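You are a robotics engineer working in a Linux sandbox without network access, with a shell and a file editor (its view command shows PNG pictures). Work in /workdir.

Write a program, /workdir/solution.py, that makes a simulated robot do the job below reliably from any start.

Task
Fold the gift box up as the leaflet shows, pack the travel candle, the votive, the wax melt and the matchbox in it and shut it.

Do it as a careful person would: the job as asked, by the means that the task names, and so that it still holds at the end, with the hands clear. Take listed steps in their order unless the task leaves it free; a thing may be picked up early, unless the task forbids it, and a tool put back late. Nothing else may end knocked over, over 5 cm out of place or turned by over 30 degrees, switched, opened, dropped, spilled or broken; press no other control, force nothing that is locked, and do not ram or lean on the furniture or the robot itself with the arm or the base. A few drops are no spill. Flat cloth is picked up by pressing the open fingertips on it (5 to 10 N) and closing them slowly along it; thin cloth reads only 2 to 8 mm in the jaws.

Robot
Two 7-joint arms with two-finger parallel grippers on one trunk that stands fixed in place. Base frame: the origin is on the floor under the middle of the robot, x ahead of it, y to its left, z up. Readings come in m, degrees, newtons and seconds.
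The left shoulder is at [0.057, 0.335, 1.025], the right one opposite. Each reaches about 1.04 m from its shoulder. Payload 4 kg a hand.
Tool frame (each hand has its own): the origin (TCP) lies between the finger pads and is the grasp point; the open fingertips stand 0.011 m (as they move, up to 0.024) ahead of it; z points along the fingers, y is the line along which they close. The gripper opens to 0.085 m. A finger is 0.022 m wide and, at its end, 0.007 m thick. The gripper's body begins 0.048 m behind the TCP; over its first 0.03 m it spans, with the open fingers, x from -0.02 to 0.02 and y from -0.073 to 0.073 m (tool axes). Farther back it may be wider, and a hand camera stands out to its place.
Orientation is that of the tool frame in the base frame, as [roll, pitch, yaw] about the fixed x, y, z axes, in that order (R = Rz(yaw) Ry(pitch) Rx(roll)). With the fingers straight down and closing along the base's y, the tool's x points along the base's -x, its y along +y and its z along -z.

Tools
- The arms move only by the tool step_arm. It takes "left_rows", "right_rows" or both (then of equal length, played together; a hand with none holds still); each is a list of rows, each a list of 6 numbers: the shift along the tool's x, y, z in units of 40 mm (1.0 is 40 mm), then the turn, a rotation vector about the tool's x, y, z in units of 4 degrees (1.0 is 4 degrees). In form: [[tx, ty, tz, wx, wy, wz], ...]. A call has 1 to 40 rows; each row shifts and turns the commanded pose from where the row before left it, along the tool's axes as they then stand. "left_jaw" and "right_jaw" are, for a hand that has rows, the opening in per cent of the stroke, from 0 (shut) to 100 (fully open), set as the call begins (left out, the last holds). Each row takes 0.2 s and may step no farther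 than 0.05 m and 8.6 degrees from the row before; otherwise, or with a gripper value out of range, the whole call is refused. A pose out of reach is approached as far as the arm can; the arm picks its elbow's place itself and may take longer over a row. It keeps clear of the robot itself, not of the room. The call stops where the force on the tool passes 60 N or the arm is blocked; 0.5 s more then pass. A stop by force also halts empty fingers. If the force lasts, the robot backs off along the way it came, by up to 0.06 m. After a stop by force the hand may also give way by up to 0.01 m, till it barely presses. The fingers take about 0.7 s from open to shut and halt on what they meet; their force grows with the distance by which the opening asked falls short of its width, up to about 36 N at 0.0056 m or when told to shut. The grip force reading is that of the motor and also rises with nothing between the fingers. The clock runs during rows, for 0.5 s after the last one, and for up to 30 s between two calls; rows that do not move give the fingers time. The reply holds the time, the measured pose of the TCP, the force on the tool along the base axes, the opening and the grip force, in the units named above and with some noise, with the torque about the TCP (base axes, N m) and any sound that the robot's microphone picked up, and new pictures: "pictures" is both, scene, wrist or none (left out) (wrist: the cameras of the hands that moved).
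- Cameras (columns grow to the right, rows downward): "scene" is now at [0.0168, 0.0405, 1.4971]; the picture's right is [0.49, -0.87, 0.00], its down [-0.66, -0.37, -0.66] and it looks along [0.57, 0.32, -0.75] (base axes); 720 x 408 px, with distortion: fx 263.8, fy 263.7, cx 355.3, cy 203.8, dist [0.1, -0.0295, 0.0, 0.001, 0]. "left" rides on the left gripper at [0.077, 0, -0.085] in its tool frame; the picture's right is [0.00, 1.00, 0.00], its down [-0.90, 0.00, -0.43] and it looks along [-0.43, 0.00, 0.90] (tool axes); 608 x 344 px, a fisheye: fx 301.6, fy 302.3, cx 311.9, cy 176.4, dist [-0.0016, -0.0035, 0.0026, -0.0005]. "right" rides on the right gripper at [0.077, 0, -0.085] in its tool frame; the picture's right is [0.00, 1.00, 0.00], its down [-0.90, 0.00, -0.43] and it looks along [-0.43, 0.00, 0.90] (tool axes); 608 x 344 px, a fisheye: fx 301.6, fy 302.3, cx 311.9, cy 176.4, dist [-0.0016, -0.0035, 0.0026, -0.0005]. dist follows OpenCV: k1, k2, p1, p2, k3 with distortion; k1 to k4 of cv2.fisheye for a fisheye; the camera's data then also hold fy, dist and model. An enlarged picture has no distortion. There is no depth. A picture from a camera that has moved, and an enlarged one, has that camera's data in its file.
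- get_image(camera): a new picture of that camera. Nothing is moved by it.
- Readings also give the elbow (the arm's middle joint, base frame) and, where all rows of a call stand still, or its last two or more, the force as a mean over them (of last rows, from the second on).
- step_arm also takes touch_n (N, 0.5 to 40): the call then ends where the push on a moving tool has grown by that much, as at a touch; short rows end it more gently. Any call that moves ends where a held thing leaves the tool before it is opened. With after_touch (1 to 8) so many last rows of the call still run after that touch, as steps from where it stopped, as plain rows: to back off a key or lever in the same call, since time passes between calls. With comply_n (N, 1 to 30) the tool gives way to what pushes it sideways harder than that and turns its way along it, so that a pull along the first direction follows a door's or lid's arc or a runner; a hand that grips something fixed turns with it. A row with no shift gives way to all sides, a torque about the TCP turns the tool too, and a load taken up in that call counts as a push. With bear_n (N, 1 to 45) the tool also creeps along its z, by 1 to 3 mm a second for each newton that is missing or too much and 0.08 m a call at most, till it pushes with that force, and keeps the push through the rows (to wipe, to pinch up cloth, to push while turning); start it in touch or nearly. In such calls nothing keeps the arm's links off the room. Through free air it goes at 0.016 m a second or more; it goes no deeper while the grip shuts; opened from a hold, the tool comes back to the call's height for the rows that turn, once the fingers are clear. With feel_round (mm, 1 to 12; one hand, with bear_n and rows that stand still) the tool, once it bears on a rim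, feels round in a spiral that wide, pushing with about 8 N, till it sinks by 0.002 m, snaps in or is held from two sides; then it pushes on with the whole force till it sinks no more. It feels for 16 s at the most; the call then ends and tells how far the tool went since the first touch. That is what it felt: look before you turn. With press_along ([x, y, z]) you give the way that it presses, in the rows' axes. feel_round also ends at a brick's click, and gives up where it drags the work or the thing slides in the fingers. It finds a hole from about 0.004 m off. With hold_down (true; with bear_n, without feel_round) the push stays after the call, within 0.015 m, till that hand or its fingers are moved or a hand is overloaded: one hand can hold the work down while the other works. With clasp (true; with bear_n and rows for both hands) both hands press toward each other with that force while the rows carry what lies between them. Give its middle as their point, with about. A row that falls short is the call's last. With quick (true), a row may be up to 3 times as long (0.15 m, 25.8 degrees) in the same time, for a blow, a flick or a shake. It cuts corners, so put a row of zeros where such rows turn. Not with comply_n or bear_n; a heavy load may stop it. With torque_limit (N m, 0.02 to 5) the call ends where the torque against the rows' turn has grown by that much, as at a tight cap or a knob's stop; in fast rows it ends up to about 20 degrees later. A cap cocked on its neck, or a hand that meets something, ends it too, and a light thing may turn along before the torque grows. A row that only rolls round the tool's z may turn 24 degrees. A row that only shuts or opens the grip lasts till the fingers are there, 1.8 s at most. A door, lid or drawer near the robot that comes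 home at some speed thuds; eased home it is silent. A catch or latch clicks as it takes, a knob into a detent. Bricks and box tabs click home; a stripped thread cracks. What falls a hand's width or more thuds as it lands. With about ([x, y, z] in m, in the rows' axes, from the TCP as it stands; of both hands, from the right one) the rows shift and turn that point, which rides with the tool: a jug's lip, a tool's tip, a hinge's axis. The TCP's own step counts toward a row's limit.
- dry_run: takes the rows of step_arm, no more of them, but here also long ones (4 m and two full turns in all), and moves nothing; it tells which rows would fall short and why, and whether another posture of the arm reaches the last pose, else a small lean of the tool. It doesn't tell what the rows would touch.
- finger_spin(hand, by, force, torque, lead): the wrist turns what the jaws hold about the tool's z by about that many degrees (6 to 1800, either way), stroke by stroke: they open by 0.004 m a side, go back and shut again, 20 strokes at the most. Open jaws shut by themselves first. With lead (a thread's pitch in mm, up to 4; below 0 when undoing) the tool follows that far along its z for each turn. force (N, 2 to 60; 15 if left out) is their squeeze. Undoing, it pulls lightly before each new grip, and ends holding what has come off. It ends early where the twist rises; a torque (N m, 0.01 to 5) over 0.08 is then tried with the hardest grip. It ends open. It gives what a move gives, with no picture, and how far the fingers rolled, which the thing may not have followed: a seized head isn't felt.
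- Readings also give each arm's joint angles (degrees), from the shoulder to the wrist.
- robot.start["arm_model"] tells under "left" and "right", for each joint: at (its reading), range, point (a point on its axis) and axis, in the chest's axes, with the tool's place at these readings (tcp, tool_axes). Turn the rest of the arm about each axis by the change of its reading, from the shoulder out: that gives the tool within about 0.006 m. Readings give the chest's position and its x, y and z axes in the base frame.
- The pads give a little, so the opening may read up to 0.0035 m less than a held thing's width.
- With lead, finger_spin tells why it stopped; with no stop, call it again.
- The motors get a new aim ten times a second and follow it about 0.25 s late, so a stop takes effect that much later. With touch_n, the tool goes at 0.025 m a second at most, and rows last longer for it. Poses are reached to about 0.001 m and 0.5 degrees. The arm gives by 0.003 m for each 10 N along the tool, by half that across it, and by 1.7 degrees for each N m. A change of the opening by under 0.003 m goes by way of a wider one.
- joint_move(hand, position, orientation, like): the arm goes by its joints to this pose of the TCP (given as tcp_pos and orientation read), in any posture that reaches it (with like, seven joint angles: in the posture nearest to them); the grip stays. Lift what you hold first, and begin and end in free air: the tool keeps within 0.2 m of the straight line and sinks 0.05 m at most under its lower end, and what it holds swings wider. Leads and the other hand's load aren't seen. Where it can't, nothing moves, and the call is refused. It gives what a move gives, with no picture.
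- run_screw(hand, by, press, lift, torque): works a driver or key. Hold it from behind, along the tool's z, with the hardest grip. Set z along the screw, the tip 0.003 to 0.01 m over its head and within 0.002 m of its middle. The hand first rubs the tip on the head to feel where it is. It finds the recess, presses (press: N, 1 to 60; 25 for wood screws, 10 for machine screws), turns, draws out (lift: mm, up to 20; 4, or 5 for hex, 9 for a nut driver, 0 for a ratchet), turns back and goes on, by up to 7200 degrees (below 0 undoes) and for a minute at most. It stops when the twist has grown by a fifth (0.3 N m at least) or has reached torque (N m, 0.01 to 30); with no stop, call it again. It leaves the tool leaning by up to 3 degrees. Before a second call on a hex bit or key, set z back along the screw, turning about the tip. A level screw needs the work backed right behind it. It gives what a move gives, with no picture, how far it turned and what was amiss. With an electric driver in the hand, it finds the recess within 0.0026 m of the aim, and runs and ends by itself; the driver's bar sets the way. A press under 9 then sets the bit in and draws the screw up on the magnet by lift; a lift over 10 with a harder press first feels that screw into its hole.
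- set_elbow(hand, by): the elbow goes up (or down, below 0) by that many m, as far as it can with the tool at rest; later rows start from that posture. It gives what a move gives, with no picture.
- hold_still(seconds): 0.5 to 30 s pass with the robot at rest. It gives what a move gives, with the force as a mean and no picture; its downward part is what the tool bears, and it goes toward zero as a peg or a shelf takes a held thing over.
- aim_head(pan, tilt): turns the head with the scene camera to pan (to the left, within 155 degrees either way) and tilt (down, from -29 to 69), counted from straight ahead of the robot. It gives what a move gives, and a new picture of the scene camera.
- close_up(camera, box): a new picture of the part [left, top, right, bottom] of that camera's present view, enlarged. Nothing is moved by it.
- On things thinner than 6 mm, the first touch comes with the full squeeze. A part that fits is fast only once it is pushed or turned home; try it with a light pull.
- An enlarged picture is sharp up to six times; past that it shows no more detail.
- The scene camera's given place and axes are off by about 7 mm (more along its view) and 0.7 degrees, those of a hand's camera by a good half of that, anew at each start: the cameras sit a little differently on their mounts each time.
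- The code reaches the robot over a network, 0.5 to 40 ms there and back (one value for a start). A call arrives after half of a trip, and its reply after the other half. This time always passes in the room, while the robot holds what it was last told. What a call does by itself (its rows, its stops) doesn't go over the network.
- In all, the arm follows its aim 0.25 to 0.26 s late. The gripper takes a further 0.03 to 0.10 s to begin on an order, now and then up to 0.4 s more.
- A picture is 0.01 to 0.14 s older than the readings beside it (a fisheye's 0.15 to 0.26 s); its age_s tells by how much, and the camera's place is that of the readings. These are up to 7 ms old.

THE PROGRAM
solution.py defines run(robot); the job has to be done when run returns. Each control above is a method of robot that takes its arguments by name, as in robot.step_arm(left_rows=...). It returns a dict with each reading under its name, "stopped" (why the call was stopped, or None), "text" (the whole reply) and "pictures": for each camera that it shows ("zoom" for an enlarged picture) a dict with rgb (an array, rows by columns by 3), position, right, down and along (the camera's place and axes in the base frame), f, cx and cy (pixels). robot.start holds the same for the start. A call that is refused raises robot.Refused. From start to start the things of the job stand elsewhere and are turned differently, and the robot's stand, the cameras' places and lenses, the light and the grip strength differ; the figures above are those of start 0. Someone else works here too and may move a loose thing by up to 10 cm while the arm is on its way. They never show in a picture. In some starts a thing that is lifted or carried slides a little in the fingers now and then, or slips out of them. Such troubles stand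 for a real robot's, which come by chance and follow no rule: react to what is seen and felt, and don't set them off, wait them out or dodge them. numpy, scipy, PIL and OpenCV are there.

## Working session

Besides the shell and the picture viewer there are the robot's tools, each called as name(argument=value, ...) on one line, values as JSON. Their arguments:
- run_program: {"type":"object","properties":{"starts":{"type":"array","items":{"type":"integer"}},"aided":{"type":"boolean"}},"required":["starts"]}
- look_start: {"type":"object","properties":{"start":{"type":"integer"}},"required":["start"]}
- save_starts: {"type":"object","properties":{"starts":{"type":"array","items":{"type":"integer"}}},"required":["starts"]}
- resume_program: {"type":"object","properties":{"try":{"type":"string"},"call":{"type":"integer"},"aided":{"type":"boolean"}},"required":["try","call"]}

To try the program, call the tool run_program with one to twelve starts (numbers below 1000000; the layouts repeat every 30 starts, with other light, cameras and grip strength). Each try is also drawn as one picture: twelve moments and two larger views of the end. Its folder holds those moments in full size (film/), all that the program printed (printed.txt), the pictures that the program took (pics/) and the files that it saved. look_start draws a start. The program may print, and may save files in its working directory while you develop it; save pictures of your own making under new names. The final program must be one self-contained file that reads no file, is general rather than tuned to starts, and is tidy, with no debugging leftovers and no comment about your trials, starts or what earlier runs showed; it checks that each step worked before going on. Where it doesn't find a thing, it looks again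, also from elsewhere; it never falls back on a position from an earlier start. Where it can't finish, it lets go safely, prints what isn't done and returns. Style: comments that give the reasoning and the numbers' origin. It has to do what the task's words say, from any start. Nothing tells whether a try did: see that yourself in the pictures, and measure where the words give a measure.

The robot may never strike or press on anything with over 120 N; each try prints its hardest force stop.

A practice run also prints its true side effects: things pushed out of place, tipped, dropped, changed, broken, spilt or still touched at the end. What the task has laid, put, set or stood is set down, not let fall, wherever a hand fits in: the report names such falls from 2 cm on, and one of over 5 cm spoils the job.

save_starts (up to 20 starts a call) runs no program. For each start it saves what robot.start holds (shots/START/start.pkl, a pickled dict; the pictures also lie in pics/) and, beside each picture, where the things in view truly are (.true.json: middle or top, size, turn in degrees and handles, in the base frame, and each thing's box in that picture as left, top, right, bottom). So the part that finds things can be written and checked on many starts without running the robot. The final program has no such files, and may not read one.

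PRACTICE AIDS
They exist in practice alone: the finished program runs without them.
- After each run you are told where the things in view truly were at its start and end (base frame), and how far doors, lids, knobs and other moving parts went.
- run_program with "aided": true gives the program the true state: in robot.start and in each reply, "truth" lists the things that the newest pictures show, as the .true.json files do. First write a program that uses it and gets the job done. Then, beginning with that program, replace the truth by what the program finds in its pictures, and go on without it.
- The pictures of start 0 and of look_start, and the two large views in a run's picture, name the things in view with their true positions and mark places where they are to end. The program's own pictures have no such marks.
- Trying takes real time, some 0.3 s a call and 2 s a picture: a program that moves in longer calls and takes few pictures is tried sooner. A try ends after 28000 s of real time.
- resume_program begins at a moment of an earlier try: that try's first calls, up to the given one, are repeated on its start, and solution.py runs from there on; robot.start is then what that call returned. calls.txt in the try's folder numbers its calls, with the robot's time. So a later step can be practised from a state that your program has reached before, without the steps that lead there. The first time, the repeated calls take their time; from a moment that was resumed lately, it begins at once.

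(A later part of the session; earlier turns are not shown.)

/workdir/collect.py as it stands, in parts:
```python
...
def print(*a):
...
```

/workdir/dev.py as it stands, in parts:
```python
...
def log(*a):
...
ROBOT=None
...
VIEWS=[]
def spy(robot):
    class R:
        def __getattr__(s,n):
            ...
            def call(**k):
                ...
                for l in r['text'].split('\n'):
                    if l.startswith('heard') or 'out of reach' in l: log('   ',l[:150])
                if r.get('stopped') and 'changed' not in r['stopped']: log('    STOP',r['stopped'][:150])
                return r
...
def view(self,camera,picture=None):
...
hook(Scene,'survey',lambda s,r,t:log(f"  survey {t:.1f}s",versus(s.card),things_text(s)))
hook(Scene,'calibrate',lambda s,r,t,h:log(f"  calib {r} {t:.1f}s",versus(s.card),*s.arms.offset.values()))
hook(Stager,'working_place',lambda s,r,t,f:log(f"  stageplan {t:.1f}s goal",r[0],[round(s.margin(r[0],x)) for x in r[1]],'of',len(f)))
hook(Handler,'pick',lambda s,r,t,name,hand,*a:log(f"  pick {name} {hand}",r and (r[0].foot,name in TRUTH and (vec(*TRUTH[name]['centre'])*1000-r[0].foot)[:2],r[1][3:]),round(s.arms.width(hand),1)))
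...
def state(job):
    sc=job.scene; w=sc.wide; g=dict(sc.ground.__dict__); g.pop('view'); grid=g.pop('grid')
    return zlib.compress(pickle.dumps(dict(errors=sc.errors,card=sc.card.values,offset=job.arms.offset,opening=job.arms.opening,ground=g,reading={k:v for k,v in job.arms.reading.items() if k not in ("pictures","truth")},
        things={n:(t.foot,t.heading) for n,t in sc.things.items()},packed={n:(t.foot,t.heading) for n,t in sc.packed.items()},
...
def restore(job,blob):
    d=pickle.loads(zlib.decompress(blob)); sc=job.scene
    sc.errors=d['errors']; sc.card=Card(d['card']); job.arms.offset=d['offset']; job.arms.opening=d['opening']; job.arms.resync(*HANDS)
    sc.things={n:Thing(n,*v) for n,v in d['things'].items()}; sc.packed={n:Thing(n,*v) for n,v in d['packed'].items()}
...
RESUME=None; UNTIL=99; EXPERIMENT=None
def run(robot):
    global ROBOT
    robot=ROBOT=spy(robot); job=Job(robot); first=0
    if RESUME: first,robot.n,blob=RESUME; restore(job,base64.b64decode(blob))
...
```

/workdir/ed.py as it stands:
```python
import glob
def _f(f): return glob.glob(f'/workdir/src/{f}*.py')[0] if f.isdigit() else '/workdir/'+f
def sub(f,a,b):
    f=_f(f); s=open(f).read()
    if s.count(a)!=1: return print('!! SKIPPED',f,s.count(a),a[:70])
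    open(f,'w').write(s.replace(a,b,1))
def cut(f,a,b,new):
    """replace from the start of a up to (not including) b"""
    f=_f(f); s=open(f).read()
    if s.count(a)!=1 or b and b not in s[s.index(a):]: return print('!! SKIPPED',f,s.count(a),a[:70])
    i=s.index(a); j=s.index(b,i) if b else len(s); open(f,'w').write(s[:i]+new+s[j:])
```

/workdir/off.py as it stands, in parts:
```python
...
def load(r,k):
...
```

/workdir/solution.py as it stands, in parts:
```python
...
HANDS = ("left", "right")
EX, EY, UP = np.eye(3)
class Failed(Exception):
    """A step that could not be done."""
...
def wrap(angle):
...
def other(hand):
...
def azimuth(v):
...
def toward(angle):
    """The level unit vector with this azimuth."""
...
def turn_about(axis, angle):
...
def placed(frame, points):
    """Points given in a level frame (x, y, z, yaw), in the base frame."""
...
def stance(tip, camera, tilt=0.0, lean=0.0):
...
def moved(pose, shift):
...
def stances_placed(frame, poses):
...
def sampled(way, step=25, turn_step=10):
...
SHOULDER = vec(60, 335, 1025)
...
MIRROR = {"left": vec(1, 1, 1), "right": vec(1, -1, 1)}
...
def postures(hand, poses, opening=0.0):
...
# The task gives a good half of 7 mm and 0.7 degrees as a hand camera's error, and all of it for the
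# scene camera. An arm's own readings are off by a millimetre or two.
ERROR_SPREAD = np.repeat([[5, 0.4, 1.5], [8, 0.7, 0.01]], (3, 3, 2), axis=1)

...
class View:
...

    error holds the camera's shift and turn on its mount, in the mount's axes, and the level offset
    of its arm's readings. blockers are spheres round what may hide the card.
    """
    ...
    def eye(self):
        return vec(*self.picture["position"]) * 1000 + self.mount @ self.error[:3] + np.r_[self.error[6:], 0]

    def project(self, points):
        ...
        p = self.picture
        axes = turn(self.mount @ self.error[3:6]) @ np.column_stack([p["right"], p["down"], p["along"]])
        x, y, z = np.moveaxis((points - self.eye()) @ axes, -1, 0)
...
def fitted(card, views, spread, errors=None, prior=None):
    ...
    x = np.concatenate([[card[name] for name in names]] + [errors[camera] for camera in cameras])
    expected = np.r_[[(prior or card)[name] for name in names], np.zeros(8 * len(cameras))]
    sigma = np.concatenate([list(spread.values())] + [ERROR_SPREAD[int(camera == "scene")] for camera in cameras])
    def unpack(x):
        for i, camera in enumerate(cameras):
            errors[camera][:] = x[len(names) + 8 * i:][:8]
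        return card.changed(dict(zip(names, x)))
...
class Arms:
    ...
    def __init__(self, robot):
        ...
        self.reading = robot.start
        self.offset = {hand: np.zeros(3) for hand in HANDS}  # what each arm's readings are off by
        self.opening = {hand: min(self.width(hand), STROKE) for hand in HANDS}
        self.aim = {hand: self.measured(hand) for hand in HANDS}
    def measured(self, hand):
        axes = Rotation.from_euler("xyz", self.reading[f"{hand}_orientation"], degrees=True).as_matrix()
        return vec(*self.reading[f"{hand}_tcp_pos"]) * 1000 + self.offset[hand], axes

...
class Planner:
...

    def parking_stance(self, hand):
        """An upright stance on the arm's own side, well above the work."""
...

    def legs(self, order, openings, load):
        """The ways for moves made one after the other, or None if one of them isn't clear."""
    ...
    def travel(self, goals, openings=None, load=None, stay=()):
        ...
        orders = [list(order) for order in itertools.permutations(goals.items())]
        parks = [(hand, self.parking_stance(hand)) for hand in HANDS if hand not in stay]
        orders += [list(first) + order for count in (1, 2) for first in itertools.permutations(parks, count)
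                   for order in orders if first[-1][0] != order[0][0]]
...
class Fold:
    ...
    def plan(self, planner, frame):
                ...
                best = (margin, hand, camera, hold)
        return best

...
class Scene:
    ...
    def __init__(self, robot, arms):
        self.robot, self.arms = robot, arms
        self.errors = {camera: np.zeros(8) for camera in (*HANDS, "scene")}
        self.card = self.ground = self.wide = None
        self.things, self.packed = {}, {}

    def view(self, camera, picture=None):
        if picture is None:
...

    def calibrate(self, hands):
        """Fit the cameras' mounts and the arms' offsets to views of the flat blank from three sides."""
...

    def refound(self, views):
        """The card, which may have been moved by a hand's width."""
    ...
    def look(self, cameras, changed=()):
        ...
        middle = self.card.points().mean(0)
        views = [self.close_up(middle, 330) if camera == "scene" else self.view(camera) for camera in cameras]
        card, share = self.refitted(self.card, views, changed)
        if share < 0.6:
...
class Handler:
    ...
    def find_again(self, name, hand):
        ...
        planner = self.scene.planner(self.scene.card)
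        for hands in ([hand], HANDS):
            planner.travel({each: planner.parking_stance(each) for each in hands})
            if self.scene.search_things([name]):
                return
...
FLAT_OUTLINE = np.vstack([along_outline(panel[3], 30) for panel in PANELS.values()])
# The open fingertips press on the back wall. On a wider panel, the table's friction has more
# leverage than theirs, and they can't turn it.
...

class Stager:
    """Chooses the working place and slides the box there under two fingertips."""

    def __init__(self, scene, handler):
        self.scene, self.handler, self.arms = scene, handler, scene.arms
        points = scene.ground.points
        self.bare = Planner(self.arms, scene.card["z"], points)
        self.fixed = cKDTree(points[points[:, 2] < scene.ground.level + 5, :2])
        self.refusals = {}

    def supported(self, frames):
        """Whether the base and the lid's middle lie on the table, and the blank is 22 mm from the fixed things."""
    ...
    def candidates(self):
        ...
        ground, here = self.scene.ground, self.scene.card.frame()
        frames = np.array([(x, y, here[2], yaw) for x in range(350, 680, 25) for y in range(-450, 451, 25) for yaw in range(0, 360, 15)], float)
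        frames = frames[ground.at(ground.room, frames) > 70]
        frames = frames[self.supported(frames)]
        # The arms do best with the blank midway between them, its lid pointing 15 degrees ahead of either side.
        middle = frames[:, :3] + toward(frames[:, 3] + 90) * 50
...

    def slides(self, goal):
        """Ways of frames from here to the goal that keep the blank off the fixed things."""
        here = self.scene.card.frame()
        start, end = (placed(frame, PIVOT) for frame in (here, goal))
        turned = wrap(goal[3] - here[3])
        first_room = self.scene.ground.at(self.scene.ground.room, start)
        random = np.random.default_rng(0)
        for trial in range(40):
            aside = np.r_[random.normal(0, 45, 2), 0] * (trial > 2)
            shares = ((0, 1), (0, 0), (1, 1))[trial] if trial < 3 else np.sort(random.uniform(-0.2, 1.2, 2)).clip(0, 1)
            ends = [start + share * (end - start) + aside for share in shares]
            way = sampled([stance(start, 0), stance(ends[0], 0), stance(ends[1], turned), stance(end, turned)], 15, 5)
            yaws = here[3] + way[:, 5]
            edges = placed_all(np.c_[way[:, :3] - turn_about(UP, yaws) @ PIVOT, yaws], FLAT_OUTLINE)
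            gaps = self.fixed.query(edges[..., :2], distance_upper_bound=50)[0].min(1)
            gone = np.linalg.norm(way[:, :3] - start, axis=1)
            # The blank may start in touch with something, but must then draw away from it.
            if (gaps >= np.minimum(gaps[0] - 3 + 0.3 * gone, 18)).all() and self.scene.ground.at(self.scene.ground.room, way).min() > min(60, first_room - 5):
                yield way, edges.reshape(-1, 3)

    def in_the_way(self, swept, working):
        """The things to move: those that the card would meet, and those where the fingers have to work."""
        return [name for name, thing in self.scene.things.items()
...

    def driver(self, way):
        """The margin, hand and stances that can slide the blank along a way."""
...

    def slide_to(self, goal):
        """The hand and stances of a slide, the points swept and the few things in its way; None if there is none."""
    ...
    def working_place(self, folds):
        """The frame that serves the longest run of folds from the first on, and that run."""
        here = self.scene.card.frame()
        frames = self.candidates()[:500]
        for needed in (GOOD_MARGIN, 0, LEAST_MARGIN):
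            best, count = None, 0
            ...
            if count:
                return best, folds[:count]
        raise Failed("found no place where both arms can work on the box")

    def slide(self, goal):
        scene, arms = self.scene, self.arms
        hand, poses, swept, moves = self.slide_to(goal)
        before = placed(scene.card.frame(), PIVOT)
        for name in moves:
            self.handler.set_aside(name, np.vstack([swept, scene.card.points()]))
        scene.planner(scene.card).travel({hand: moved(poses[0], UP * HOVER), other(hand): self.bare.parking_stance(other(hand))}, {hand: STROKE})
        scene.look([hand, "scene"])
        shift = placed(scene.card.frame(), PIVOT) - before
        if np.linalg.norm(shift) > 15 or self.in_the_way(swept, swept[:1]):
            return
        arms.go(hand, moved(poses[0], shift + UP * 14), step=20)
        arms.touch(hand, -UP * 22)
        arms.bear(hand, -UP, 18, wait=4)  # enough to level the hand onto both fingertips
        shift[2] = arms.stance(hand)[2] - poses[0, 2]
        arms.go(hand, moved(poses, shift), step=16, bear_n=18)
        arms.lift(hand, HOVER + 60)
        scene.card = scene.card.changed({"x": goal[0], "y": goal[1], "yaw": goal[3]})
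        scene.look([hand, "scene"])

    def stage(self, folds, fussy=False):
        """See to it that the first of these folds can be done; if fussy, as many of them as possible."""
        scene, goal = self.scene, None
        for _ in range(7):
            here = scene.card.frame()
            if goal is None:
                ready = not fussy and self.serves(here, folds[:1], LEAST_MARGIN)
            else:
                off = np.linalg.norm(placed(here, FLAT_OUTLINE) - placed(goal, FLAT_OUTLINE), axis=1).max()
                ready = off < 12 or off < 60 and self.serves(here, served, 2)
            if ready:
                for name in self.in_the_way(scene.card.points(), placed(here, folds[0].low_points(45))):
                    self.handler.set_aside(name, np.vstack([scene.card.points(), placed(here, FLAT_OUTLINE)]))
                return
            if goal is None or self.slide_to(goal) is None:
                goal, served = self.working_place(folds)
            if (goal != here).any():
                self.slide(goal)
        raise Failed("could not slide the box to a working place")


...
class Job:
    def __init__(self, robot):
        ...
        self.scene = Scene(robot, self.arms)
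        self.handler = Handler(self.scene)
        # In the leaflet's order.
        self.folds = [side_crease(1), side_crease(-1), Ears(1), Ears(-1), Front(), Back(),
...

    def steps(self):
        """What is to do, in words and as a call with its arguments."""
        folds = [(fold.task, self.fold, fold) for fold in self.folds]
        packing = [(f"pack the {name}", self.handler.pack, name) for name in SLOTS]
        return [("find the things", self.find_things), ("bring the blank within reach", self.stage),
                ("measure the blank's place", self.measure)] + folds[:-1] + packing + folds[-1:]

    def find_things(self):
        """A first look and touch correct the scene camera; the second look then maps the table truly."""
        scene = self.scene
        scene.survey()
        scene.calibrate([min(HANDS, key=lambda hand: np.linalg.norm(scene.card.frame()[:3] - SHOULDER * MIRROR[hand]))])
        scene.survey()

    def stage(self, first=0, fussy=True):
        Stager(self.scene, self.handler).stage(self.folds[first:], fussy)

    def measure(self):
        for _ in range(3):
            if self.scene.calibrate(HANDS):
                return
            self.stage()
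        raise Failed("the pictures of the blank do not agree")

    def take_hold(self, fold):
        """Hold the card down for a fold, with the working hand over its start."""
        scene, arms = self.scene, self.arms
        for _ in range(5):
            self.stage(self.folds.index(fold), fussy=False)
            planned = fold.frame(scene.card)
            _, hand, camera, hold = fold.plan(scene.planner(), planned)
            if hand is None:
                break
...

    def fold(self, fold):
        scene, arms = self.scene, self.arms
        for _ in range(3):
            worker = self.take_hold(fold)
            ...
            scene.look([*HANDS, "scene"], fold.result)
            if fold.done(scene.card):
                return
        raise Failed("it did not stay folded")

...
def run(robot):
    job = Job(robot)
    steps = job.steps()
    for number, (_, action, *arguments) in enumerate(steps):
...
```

```bash
cd /workdir; cat > t10.py <<'E'
exec(open('/workdir/off.py').read())
import json
job=load('045_start72',1); none=Planner(job.arms,740,np.zeros((1,3)))
for s in range(30):
    T={}
    for f in glob.glob(f'/workdir/shots/{s}/pics/*.true.json'):
        d=json.load(open(f)); d=d.get('things',d) if isinstance(d,dict) else d; T.update({t['name']:t for t in d})
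    if 'gift box' not in T: print(s,'?'); continue
    b=T['gift box']; F=vec(b['centre'][0]*1000,b['centre'][1]*1000,740,b['yaw'])
    print(s,F[[0,1,3]],[round(f.plan(none,F)[0]) for f in job.folds])
E
python3 t10.py
```

```text
0 [604.  75. -58.] [16, 16, -37, 16, 9, -40, -40, -40, 16, -40]
1 [456. -12. -96.] [16, 16, 16, 16, 9, 0, -20, 16, 16, -40]
2 [598.  -2. -43.] [16, 12, -40, 12, 9, -40, -40, -40, 16, -40]
3 [ 428.  -37. -131.] [14, 16, 11, 5, 8, 16, 16, 16, 16, 7]
4 [598. -28. -53.] [16, 12, -11, 16, 9, -40, -40, -40, 16, -40]
5 [408. -76. -73.] [16, 16, 3, 16, 4, 16, 16, 16, 16, -40]
6 [545. 231. 154.] [12, 16, -2, 9, 12, -4, 6, 14, 16, -26]
7 [ 468. -328. -123.] [8, 16, -6, -13, -13, 16, 15, 16, -17, -100]
8 [602.  63. -62.] [16, 16, -40, 16, 9, -40, -40, -40, 16, -40]
9 [622.  15. 149.] [16, -40, -2, -40, 12, 16, 16, 14, 16, -18]
10 [659. -17.  -8.] [-40, 16, -40, -13, 14, 16, 16, -40, -6, 16]
11 [ 418.  -35. -117.] [7, 16, 8, 12, 10, 16, 16, 16, 16, -40]
12 [ 518. -535.   82.] [-40, -40, -40, -40, -40, -40, -21, -40, 16, -80]
13 [610. 173. -41.] [14, 16, -6, -2, 9, -7, -22, -40, 14, -40]
14 [588. -20. -30.] [16, 16, -40, 12, 14, 16, 16, -40, -3, -40]
15 [ 452. -317.   89.] [16, 16, -40, -2, 14, -40, -7, 13, -17, -71]
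16 [ 456. -417.   96.] [-20, 16, -40, 10, 14, -36, -40, -23, -2, -63]
17 [409.  17. -69.] [16, 9, 12, 9, 10, 16, 16, 16, 16, -40]
18 [624.  99. -28.] [-40, 16, -40, -2, 12, 16, 16, -40, 7, -40]
19 [644.  57. 103.] [16, 16, 16, -40, -40, 16, 16, 16, 16, -40]
20 [ 454.  -21. -104.] [16, 16, 16, 16, 10, 16, 16, 16, 16, -40]
21 [ 409.    6. -106.] [14, 16, 13, 13, 10, 16, 16, 16, 16, -40]
22 [ 616. -135.  -19.] [16, 16, 4, -5, 14, -40, 16, -40, 8, 16]
23 [573.   2. -54.] [16, 12, 8, 16, 9, -40, -40, -40, 16, -40]
24 [ 493. -399.   70.] [16, 16, -40, 6, 12, -40, 16, 16, -9, -31]
25 [ 524.   28. -124.] [12, 16, 16, 14, 9, 6, 0, 16, 4, -40]
26 [375. -12. -99.] [8, 16, 5, 10, 9, 16, 16, 16, 16, -40]
27 [ 460. -287.  -98.] [16, 16, -4, -37, 9, 16, 16, 16, 3, -40]
28 [418. -55. -82.] [16, 16, 7, 16, 9, 16, 16, 16, 16, -40]
29 [ 440. -395.  -83.] [16, -2, 5, -40, -21, 16, 16, 16, -33, -40]
```

```bash
cd /workdir; python3 - <<'E'
from ed import *
# --- no arm offsets
sub('40','''# scene camera. An arm's own readings are off by a millimetre or two.
ERROR_SPREAD = np.repeat([[5, 0.4, 1.5], [8, 0.7, 0.01]], (3, 3, 2), axis=1)''','''# scene camera.
ERROR_SPREAD = np.repeat([[5, 0.4], [8, 0.7]], 3, axis=1)''')
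sub('40',''' in the mount's axes, and the level offset
    of its arm's readings. blockers are spheres round what may hide the card.''',''' in the mount's axes. blockers are spheres
    round what may hide the card.''')
sub('40',' + np.r_[self.error[6:], 0]','')
sub('40','self.error[3:6]','self.error[3:]')
sub('40','np.zeros(8 * len(cameras))','np.zeros(6 * len(cameras))')
sub('40','x[len(names) + 8 * i:][:8]','x[len(names) + 6 * i:][:6]')
sub('50','''        self.offset = {hand: np.zeros(3) for hand in HANDS}  # what each arm's readings are off by
''','')
sub('50',' * 1000 + self.offset[hand], axes',' * 1000, axes')
sub('70','np.zeros(8) for camera','np.zeros(6) for camera')
sub('70','''        self.things, self.packed = {}, {}
''','''        self.things, self.packed = {}, {}
        self.calibrated = []
''')
cut('70','    def calibrate(self, hands):','    def refound(','''    def calibrate(self, hand):
        """Fit a hand camera's mount, and the scene camera's, to views of the flat blank from three sides."""
        for _ in range(3):
            views = []
            heading = azimuth(self.card.frame()[:3] - SHOULDER * MIRROR[hand])
            planner = self.planner()
            for side, height in ((90, 200), (-90, 170), (0, 130)):
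                middle = placed(self.card.frame(), (0, 40, height))
                poses = np.array([stance(middle - toward(heading) * back, heading + side, tilt, heading + 180)
                                  for back in range(30, 330, 30) for tilt in (0, 25)])
                margins = [planner.sweep(hand, [pose])[0] for pose in poses]
                planner.travel({hand: poses[np.argmax(np.minimum(margins, 6))]}, {hand: 0})
                self.arms.grip(hand, 0, wait=1)
                views.append(self.view(hand))
            self.card = self.refound(views[-1:])
            if not self.calibrated:
                self.feel_height(hand)
            planner.park(hand)
            views.append(self.close_up(placed(self.card.frame(), (0, 50, 0)), 300))
            self.card = self.refound(views[-1:])
            # A view from before someone moved the blank would spoil the fit.
            if all(np.linalg.norm((self.refound([view]).frame() - self.card.frame())[:2]) < 35 for view in views):
                self.card, share, _ = fitted(self.card, views, dict(x=20, y=20, yaw=5), self.errors)
                if share > 0.8:
                    self.calibrated.append(hand)
                    return
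                self.errors[hand][:] = self.errors["scene"][:] = 0
        raise Failed("the pictures of the blank do not agree")

    def feel_height(self, hand):
        """A touch on the blank gives the table's height."""
        arms, planner = self.arms, self.planner()
        spots = [spot for spot in placed(self.card.frame(), [(x, y, 30) for x in (-30, 30) for y in (-30, 20, 150)])
                 if self.ground.at(self.ground.room, spot) > 15]
        poses = np.array([stance(spot, camera) for spot in spots for camera in range(0, 360, 45)])
        planner.travel({hand: planner.best_stance(hand, poses, arms.spheres(other(hand)))[1]})
        if not arms.touch(hand, -UP * 55):
            raise Failed("felt no table under the blank")
        self.card = self.card.changed({"z": arms.tip(hand)[2] - THICK})
        arms.lift(hand)

''')
sub('70','''        views = [self.close_up(middle, 330) if camera == "scene" else self.view(camera) for camera in cameras]''',
'''        views = [self.close_up(middle, 330) if camera == "scene" else self.view(camera)
                 for camera in cameras if camera in (*self.calibrated, "scene")]''')
# --- parking
cut('50','    def parking_stance(self, hand):','    def legs(','''    def parking_stance(self, hand, busy):
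        """An upright stance on the arm's own side, well above the work and away from some spheres."""
        side = MIRROR[hand][1]
        poses = np.array([stance((x, y * side, self.table + z), 0)
                          for z in (220, 320) for x, y in ((400, 470), (340, 620), (200, 740))])
        spheres = postures(hand, poses)[1]
        return poses[np.argmax(np.minimum(np.minimum(self.room_gap(spheres), sphere_gap(spheres, busy) - 40), 40))]

    def park(self, hand):
        self.travel({hand: self.parking_stance(hand, self.arms.spheres(other(hand)))})

''')
sub('50','''        parks = [(hand, self.parking_stance(hand)) for hand in HANDS if hand not in stay]
''','''        busy = {hand: np.vstack([self.arms.spheres(hand), *postures(hand, goals.get(hand, self.arms.stance(hand)))[1]]) for hand in HANDS}
        parks = [(hand, self.parking_stance(hand, busy[other(hand)])) for hand in HANDS if hand not in stay]
''')
sub('80','''        for hands in ([hand], HANDS):
            planner.travel({each: planner.parking_stance(each) for each in hands})
''','''        for each in (hand, other(hand)):
            planner.park(each)
''')
# --- sliding
cut('80','# The open fingertips press on the back wall.','FOOTING','''PIVOT = vec(0, 45, 0)  # the blank's middle
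''')
cut('80','class Stager:','    def __init__(self, scene, handler):','''class Stager:
    """Chooses working places and slides the box to them.

    It is slid by a standing side wall. The flat blank can only be drawn along under two fingertips,
    which slip too much to turn it, and is moved no farther than the first fold needs.
    """

''')
sub('80','''        frames = np.array([(x, y, here[2], yaw) for x in range(350, 680, 25) for y in range(-450, 451, 25) for yaw in range(0, 360, 15)], float)
        frames = frames[ground.at(ground.room, frames) > 70]
        frames = frames[self.supported(frames)]
''','''        yaws = range(0, 360, 15) if self.walls() else here[3:]
        frames = np.array([(x, y, here[2], yaw) for x in range(350, 680, 25) for y in range(-450, 451, 25) for yaw in yaws], float)
        frames = frames[ground.at(ground.room, frames) > 70]
        frames = frames[self.supported(frames)]
        if not self.walls():
            return frames[np.argsort(np.linalg.norm(frames - here, axis=1))]
''')
sub('80','''    def supported(self, frames):''','''    def walls(self):
        """The middles of the standing side walls, 24 mm up: there the fingers clear what is packed."""
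        angles = {sx: self.scene.card[f"{name} side"] for sx, name in SIDE_NAME.items()}
        return [vec(sx * (SIDE_HINGE + 28 * toward(angle)[0]), 0, 24) for sx, angle in angles.items() if angle > 70]

    def supported(self, frames):''')
cut('80','    def slides(self, goal):','    def in_the_way(','''    def slides(self, goal):
        """Ways of frames from here to the goal that keep the blank on the table and off the fixed things."""
        ground, here = self.scene.ground, self.scene.card.frame()
        start, end = (placed(frame, PIVOT) for frame in (here, goal))
        turned = wrap(goal[3] - here[3])
        random = np.random.default_rng(0)
        for trial in range(40):
            aside = np.r_[random.normal(0, 45, 2), 0] * (trial > 2)
            shares = ((0, 1), (0, 0), (1, 1))[trial] if trial < 3 else np.sort(random.uniform(-0.2, 1.2, 2)).clip(0, 1)
            ends = [start + share * (end - start) + aside for share in shares]
            way = sampled([stance(start, 0), stance(ends[0], 0), stance(ends[1], turned), stance(end, turned)], 15, 5)
            yaws = here[3] + way[:, 5]
            frames = np.c_[way[:, :3] - turn_about(UP, yaws) @ PIVOT, yaws]
            edges = placed_all(frames, FLAT_OUTLINE)
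            gaps = self.fixed.query(edges[..., :2], distance_upper_bound=50)[0].min(1)
            gone = np.linalg.norm(way[:, :3] - start, axis=1)
            room = ground.at(ground.room, way)
            # The blank may start in touch with something, but must then draw away from it.
            if (gaps >= np.minimum(gaps[0] - 3 + 0.3 * gone, 18)).all() and room.min() > min(50, room[0] - 5):
                yield frames, edges.reshape(-1, 3)

''')
cut('80','    def driver(self, way):','    def slide_to(','''    def driver(self, frames):
        """The margin, hand and stances that can slide the box along a way."""
        grips = itertools.product(self.walls(), (90, -90)) if self.walls() else itertools.product([UP * THICK], range(0, 360, 90))
        ways = [np.c_[placed_all(frames, point[None])[:, 0], np.zeros((len(frames), 2)), frames[:, 3] + side] for point, side in grips]
        options = [(self.bare.sweep(hand, way[np.r_[:len(way):4, -1]], self.opening())[0], hand, way) for hand in HANDS for way in ways]
        return max(options, key=lambda option: option[0] + min(postures(option[1], option[2][[0, -1]])[0].min(), 40) / 100)

    def opening(self):
        return 20.0 if self.walls() else STROKE

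''')
sub('80','''        frames = self.candidates()[:500]
        for needed in (GOOD_MARGIN, 0, LEAST_MARGIN):''','''        frames, folds = self.candidates()[:500], folds if self.walls() else folds[:1]
        for needed in (GOOD_MARGIN, 2, LEAST_MARGIN):''')
cut('80','    def slide(self, goal):',None,'''    def slide(self, goal):
        scene, arms = self.scene, self.arms
        hand, way, swept, moves = self.slide_to(goal)
        before = scene.card.frame()
        for name in moves:
            self.handler.set_aside(name, np.vstack([swept, scene.card.points()]))
        park = self.bare.parking_stance(other(hand), postures(hand, way[::3])[1])
        scene.planner(scene.card).travel({hand: moved(way[0], UP * HOVER), other(hand): park}, {hand: self.opening()})
        scene.look([hand, "scene"])
        now = scene.card.frame()
        start = stances_placed(vec(*now[:3], now[3] - before[3]), moved(way[0], -before[:3]))
        if np.linalg.norm(start - way[0]) > 15 or self.in_the_way(swept, swept[:1]):
            return
        way = way + np.linspace(1, 0, len(way))[:, None] * (start - way[0])
        arms.go(hand, [moved(start, UP * 40), moved(start, UP * 18)], step=20)
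        if self.walls():
            if not arms.go(hand, start, step=4, touch_n=3):
                arms.go(hand, start, 0, wait=3)
                arms.go(hand, way, step=25, wait=1)
                arms.go(hand, way[-1], self.opening(), wait=2)
        else:
            arms.touch(hand, -UP * 26)
            arms.bear(hand, -UP, 8, wait=3)
            # The card follows by about five sixths.
            way[:, :3] = arms.stance(hand)[:3] + 1.2 * (way[:, :3] - start[:3])
            arms.go(hand, way, step=10, bear_n=8)
        arms.lift(hand, HOVER + 40)
        scene.card = scene.card.changed({"x": goal[0], "y": goal[1], "yaw": goal[3]})
        scene.card = scene.refound([scene.close_up(goal[:3], 400)])
        scene.look([hand, "scene"])

    def stage(self, folds):
        """See to it that the first of these folds can be done. A slide serves as many of them as it can."""
        scene, goal = self.scene, None
        for _ in range(7):
            here = scene.card.frame()
            arrived = goal is not None and np.linalg.norm(placed(here, FLAT_OUTLINE) - placed(goal, FLAT_OUTLINE), axis=1).max() < 12
            if arrived or self.serves(here, folds[:1], 0):
                for name in self.in_the_way(scene.card.points(), placed(here, folds[0].low_points(45))):
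                    self.handler.set_aside(name, np.vstack([scene.card.points(), placed(here, FLAT_OUTLINE)]))
                return
            if goal is None or not self.walls() or self.slide_to(goal) is None:
                goal = self.working_place(folds)
            if (goal != here).any():
                self.slide(goal)
        raise Failed("could not slide the box to a working place")
''')
sub('80','return best, folds[:count]','return best')
sub('80','from the first on, and that run."""','from the first on."""')
cut('90','    def steps(self):','    def take_hold(','''    def steps(self):
        return [self.find_things, self.prepare] + [self.fold_next] * (len(self.folds) - 1) + [self.pack_next] * len(SLOTS) + [self.fold_next]

    def left_to_do(self):
        folds = [fold.task for fold in self.folds]
        return folds[:-1] + [f"pack the {name}" for name in SLOTS if name not in self.scene.packed] + folds[-1:]

    def find_things(self):
        """A first look and touch correct the scene camera; the second look then maps the table truly."""
        scene = self.scene
        scene.survey()
        scene.calibrate(min(HANDS, key=lambda hand: np.linalg.norm(scene.card.frame()[:3] - SHOULDER * MIRROR[hand])))
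        scene.survey()
        self.stager = Stager(scene, self.handler)

    def prepare(self):
        self.choose_side()
        self.stager.stage(self.folds)
        self.scene.calibrate(other(self.scene.calibrated[0]))

    def choose_side(self):
        """Of a left and a right fold, the one that is in better reach comes first."""
        pair = self.folds[:2]
        if len({fold.task.replace("left", "right") for fold in pair}) == 1:
            self.folds[:2] = sorted(pair, key=lambda fold: -min(self.stager.margin(self.scene.card.frame(), fold), GOOD_MARGIN))

    def pack_next(self):
        if not self.scene.packed:
            self.stager.stage(self.folds)
        self.handler.pack(next(name for name in SLOTS if name not in self.scene.packed))

''')
sub('90','''        self.handler = Handler(self.scene)
''','''        self.handler, self.stager = Handler(self.scene), None
''')
sub('90','self.stage(self.folds.index(fold), fussy=False)','self.stager.stage(self.folds)')
sub('90','''    def fold(self, fold):
        scene, arms = self.scene, self.arms
''','''    def fold_next(self):
        self.choose_side()
        scene, arms, fold = self.scene, self.arms, self.folds[0]
''')
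sub('90','''            if fold.done(scene.card):
''','''            if fold.done(scene.card):
                del self.folds[0]
''')
cut('90','    steps = job.steps()',None,'''    try:
        for step in job.steps():
            step()
    except (Failed, robot.Refused) as trouble:
        print(f"Stopped: {trouble}. Not done: {'; '.join(job.left_to_do())}.")
    job.withdraw()
''')
sub('dev.py',''',*s.arms.offset.values()))''','''))''')
sub('dev.py','''goal",r[0],[round(s.margin(r[0],x)) for x in r[1]],'of',len(f)))''','''goal",r,[round(s.margin(r,x)) for x in f]))''')
sub('dev.py','offset=job.arms.offset,','folds=[f.task for f in job.folds],calibrated=sc.calibrated,')
sub('dev.py',"job.arms.offset=d['offset']; ","sc.errors={k:v[:6] for k,v in sc.errors.items()}; sc.calibrated=d.get('calibrated',[]); by={f.task:f for f in job.folds}; job.folds=[by[t] for t in d.get('folds',by)]; ")
sub('dev.py',"900,5.)\n","900,5.)\n    job.stager=Stager(sc,job.handler)\n")
cut('dev.py','    robot=ROBOT=spy(robot)',None,'''    robot=ROBOT=spy(robot); job=Job(robot); first=0; steps=job.steps()
    if RESUME: first,robot.n,blob=RESUME; restore(job,base64.b64decode(blob))
    try:
        if EXPERIMENT: EXPERIMENT(job)
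        else:
          for k,step in list(enumerate(steps))[first:UNTIL]:
            log('STEP',k,step.__name__,job.left_to_do()[0]); step()
            open(f'ck_{k+1:02d}_{robot.n}.bin','wb').write(state(job))
          log('ALL DONE')
    except Exception as e:
        log('FAILED',repr(e)[:150],' < '.join(f'{f.name}:{f.lineno}' for f in traceback.extract_tb(e.__traceback__)[::-1] if f.name!='g'))
        if job.stager: open(f'ck_99_{robot.n}.bin','wb').write(state(job))
    pickle.dump(VIEWS,open('views.pkl','wb'))
    if not EXPERIMENT: job.withdraw()
''')
sub('dev.py',"if l.startswith('heard') or 'out of reach' in l:","if l.startswith('heard') or 'out of reach' in l and n!='set_elbow':")
sub('dev.py',"                if r.get('stopped')","                if n=='set_elbow': log('    elbow',k['hand'])\n                if r.get('stopped')")
E
cat > t9.py <<'E'
exec(open('/workdir/off.py').read())
for r in sys.argv[1:]:
    job=load(r,1); st=job.stager
    while job.folds:
        job.choose_side(); f=job.folds[0]; here=job.scene.card.frame()
        if not st.serves(here,[f],0):
            g=st.working_place(job.folds); S=st.slide_to(g); print(S and (S[0],S[3],len(S[1])))
            job.scene.card=job.scene.card.changed(dict(x=g[0],y=g[1],yaw=g[3]))
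        print(f.task,end='; '); job.scene.card=job.scene.card.changed(getattr(f,'result',{})); del job.folds[0]
    print()
E
python3 t9.py 045_start72 & python3 t9.py 045_start60 045_start62 > /tmp/o2; wait; cat /tmp/o2
cat > lint.py <<'E'
import ast,builtins,sys,symtable
src=open('/workdir/solution.py').read(); t=symtable.symtable(src,'s','exec'); G={s.get_name() for s in t.get_symbols() if s.is_assigned() or s.is_imported() or s.is_namespace()}|set(dir(builtins))
def walk(t):
    for s in t.get_symbols():
        if s.is_global() and s.is_referenced() and s.get_name() not in G: print('undefined',s.get_name(),t.get_name(),t.get_lineno())
    for c in t.get_children(): walk(c)
walk(t)
E
./B until=15; python3 lint.py
```

```text
  stageplan 1.0s goal [ 525.  -350.   739.8   81.6] [16, 16, -40, 14, -2, -100, -100, 16, 1, -57]
('right', ['travel candle', 'wax melt'], 15)
fold up the right side; fold up the left side; turn in the left ears;   stageplan 29.1s goal [ 475.  -300.   739.8  345. ] [16, 14, -100, -100, 16, -100, -52]
('right', ['travel candle', 'wax melt'], 23)
turn in the right ears; fold the front wall over and lock it;   stageplan 0.8s goal [ 500.  -225.   739.8  195. ] [16, 16, 9, 16, 16]
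('right', ['travel candle', 'wax melt'], 33)
raise the back wall; fold up the flap; fold up the right wing; fold up the left wing; shut the lid; 
fold up the right side; fold up the left side; turn in the left ears;   stageplan 35.4s goal [550.   25.  739.5  30. ] [12, 14, 14, 10, 16, 14, -100]
('left', ['travel candle'], 26)
turn in the right ears; fold the front wall over and lock it; raise the back wall; fold up the flap; fold up the right wing; fold up the left wing;   stageplan 0.4s goal [475.  100.  739.5 195. ] [16]
('left', ['travel candle'], 36)
shut the lid; 
fold up the right side; fold up the left side; turn in the left ears;   stageplan 22.9s goal [500.  100.  739.6 210. ] [16, 14, 16, 16, 16, 16, 16]
('right', ['travel candle', 'wax melt'], 25)
turn in the right ears; fold the front wall over and lock it; raise the back wall; fold up the flap; fold up the right wing; fold up the left wing; shut the lid; 
```

```bash
cd /workdir && ls && wc -l src/*.py dev.py && cat B && cat L
```

```text
B
L
M
collect.py
colours.py
dev.py
e1.py
e2.py
e3.py
e4.py
ed.py
full.py
kin.py
lib.py
lint.py
mont.py
off.py
pics
runs
shots
solution.py
src
start0
t1.py
t10.py
t2.py
t3.py
t4.py
t5.py
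t6.py
t7.py
t8.py
t9.py
top.py
vis.py
x1.py
   143 src/10_geometry.py
    96 src/20_arms.py
   106 src/30_card.py
   317 src/40_vision.py
   256 src/50_motion.py
   312 src/60_folds.py
   160 src/70_sight.py
   374 src/80_handling.py
   107 src/90_job.py
    93 dev.py
  1964 total
#!/usr/bin/env python3
"""B [until=N] [from=RUN:STEP] [exp=file] -> builds solution.py for development"""
import sys,glob,base64
o=dict(a.split('=') for a in sys.argv[1:])
s=''.join(open(f).read().rstrip('\n')+'\n\n\n' for f in sorted(glob.glob('/workdir/src/*.py'))).rstrip('\n')+'\n'
if 'final' not in o:
    s+=open('/workdir/dev.py').read()
    if 'until' in o: s+=f"UNTIL={o['until']}\n"
    if 'exp' in o: s+=open('/workdir/'+o['exp']).read()
    if 'from' in o:
        r,k=o['from'].split(':'); f=glob.glob(f'/workdir/runs/{r}*/ck_{int(k):02d}_*.bin')[0]; n=int(o.get("call",f.split("_")[-1][:-4]))
        s+=f"RESUME=({int(k)},{n},{base64.b64encode(open(f,'rb').read())!r})\n"; print(f.split('/')[-2],'call',n)
open('/workdir/solution.py','w').write(s); compile(s,'s','exec')
#!/bin/bash
# usage: L start [first [last]] -> lines of the newest log of that start
d=$(ls -d /workdir/runs/*_start$1 | tail -1); echo $d
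sed -n "${2:-1},${3:-\$}p" $d/log.txt | sed 's/array(//g;s/)//g;s/  */ /g;s/\[ /[/g;s/ \]/]/g;s/\.\([] ,]\)/\1/g' | cut -c1-330; tail -n 3 $d/printed.txt
```

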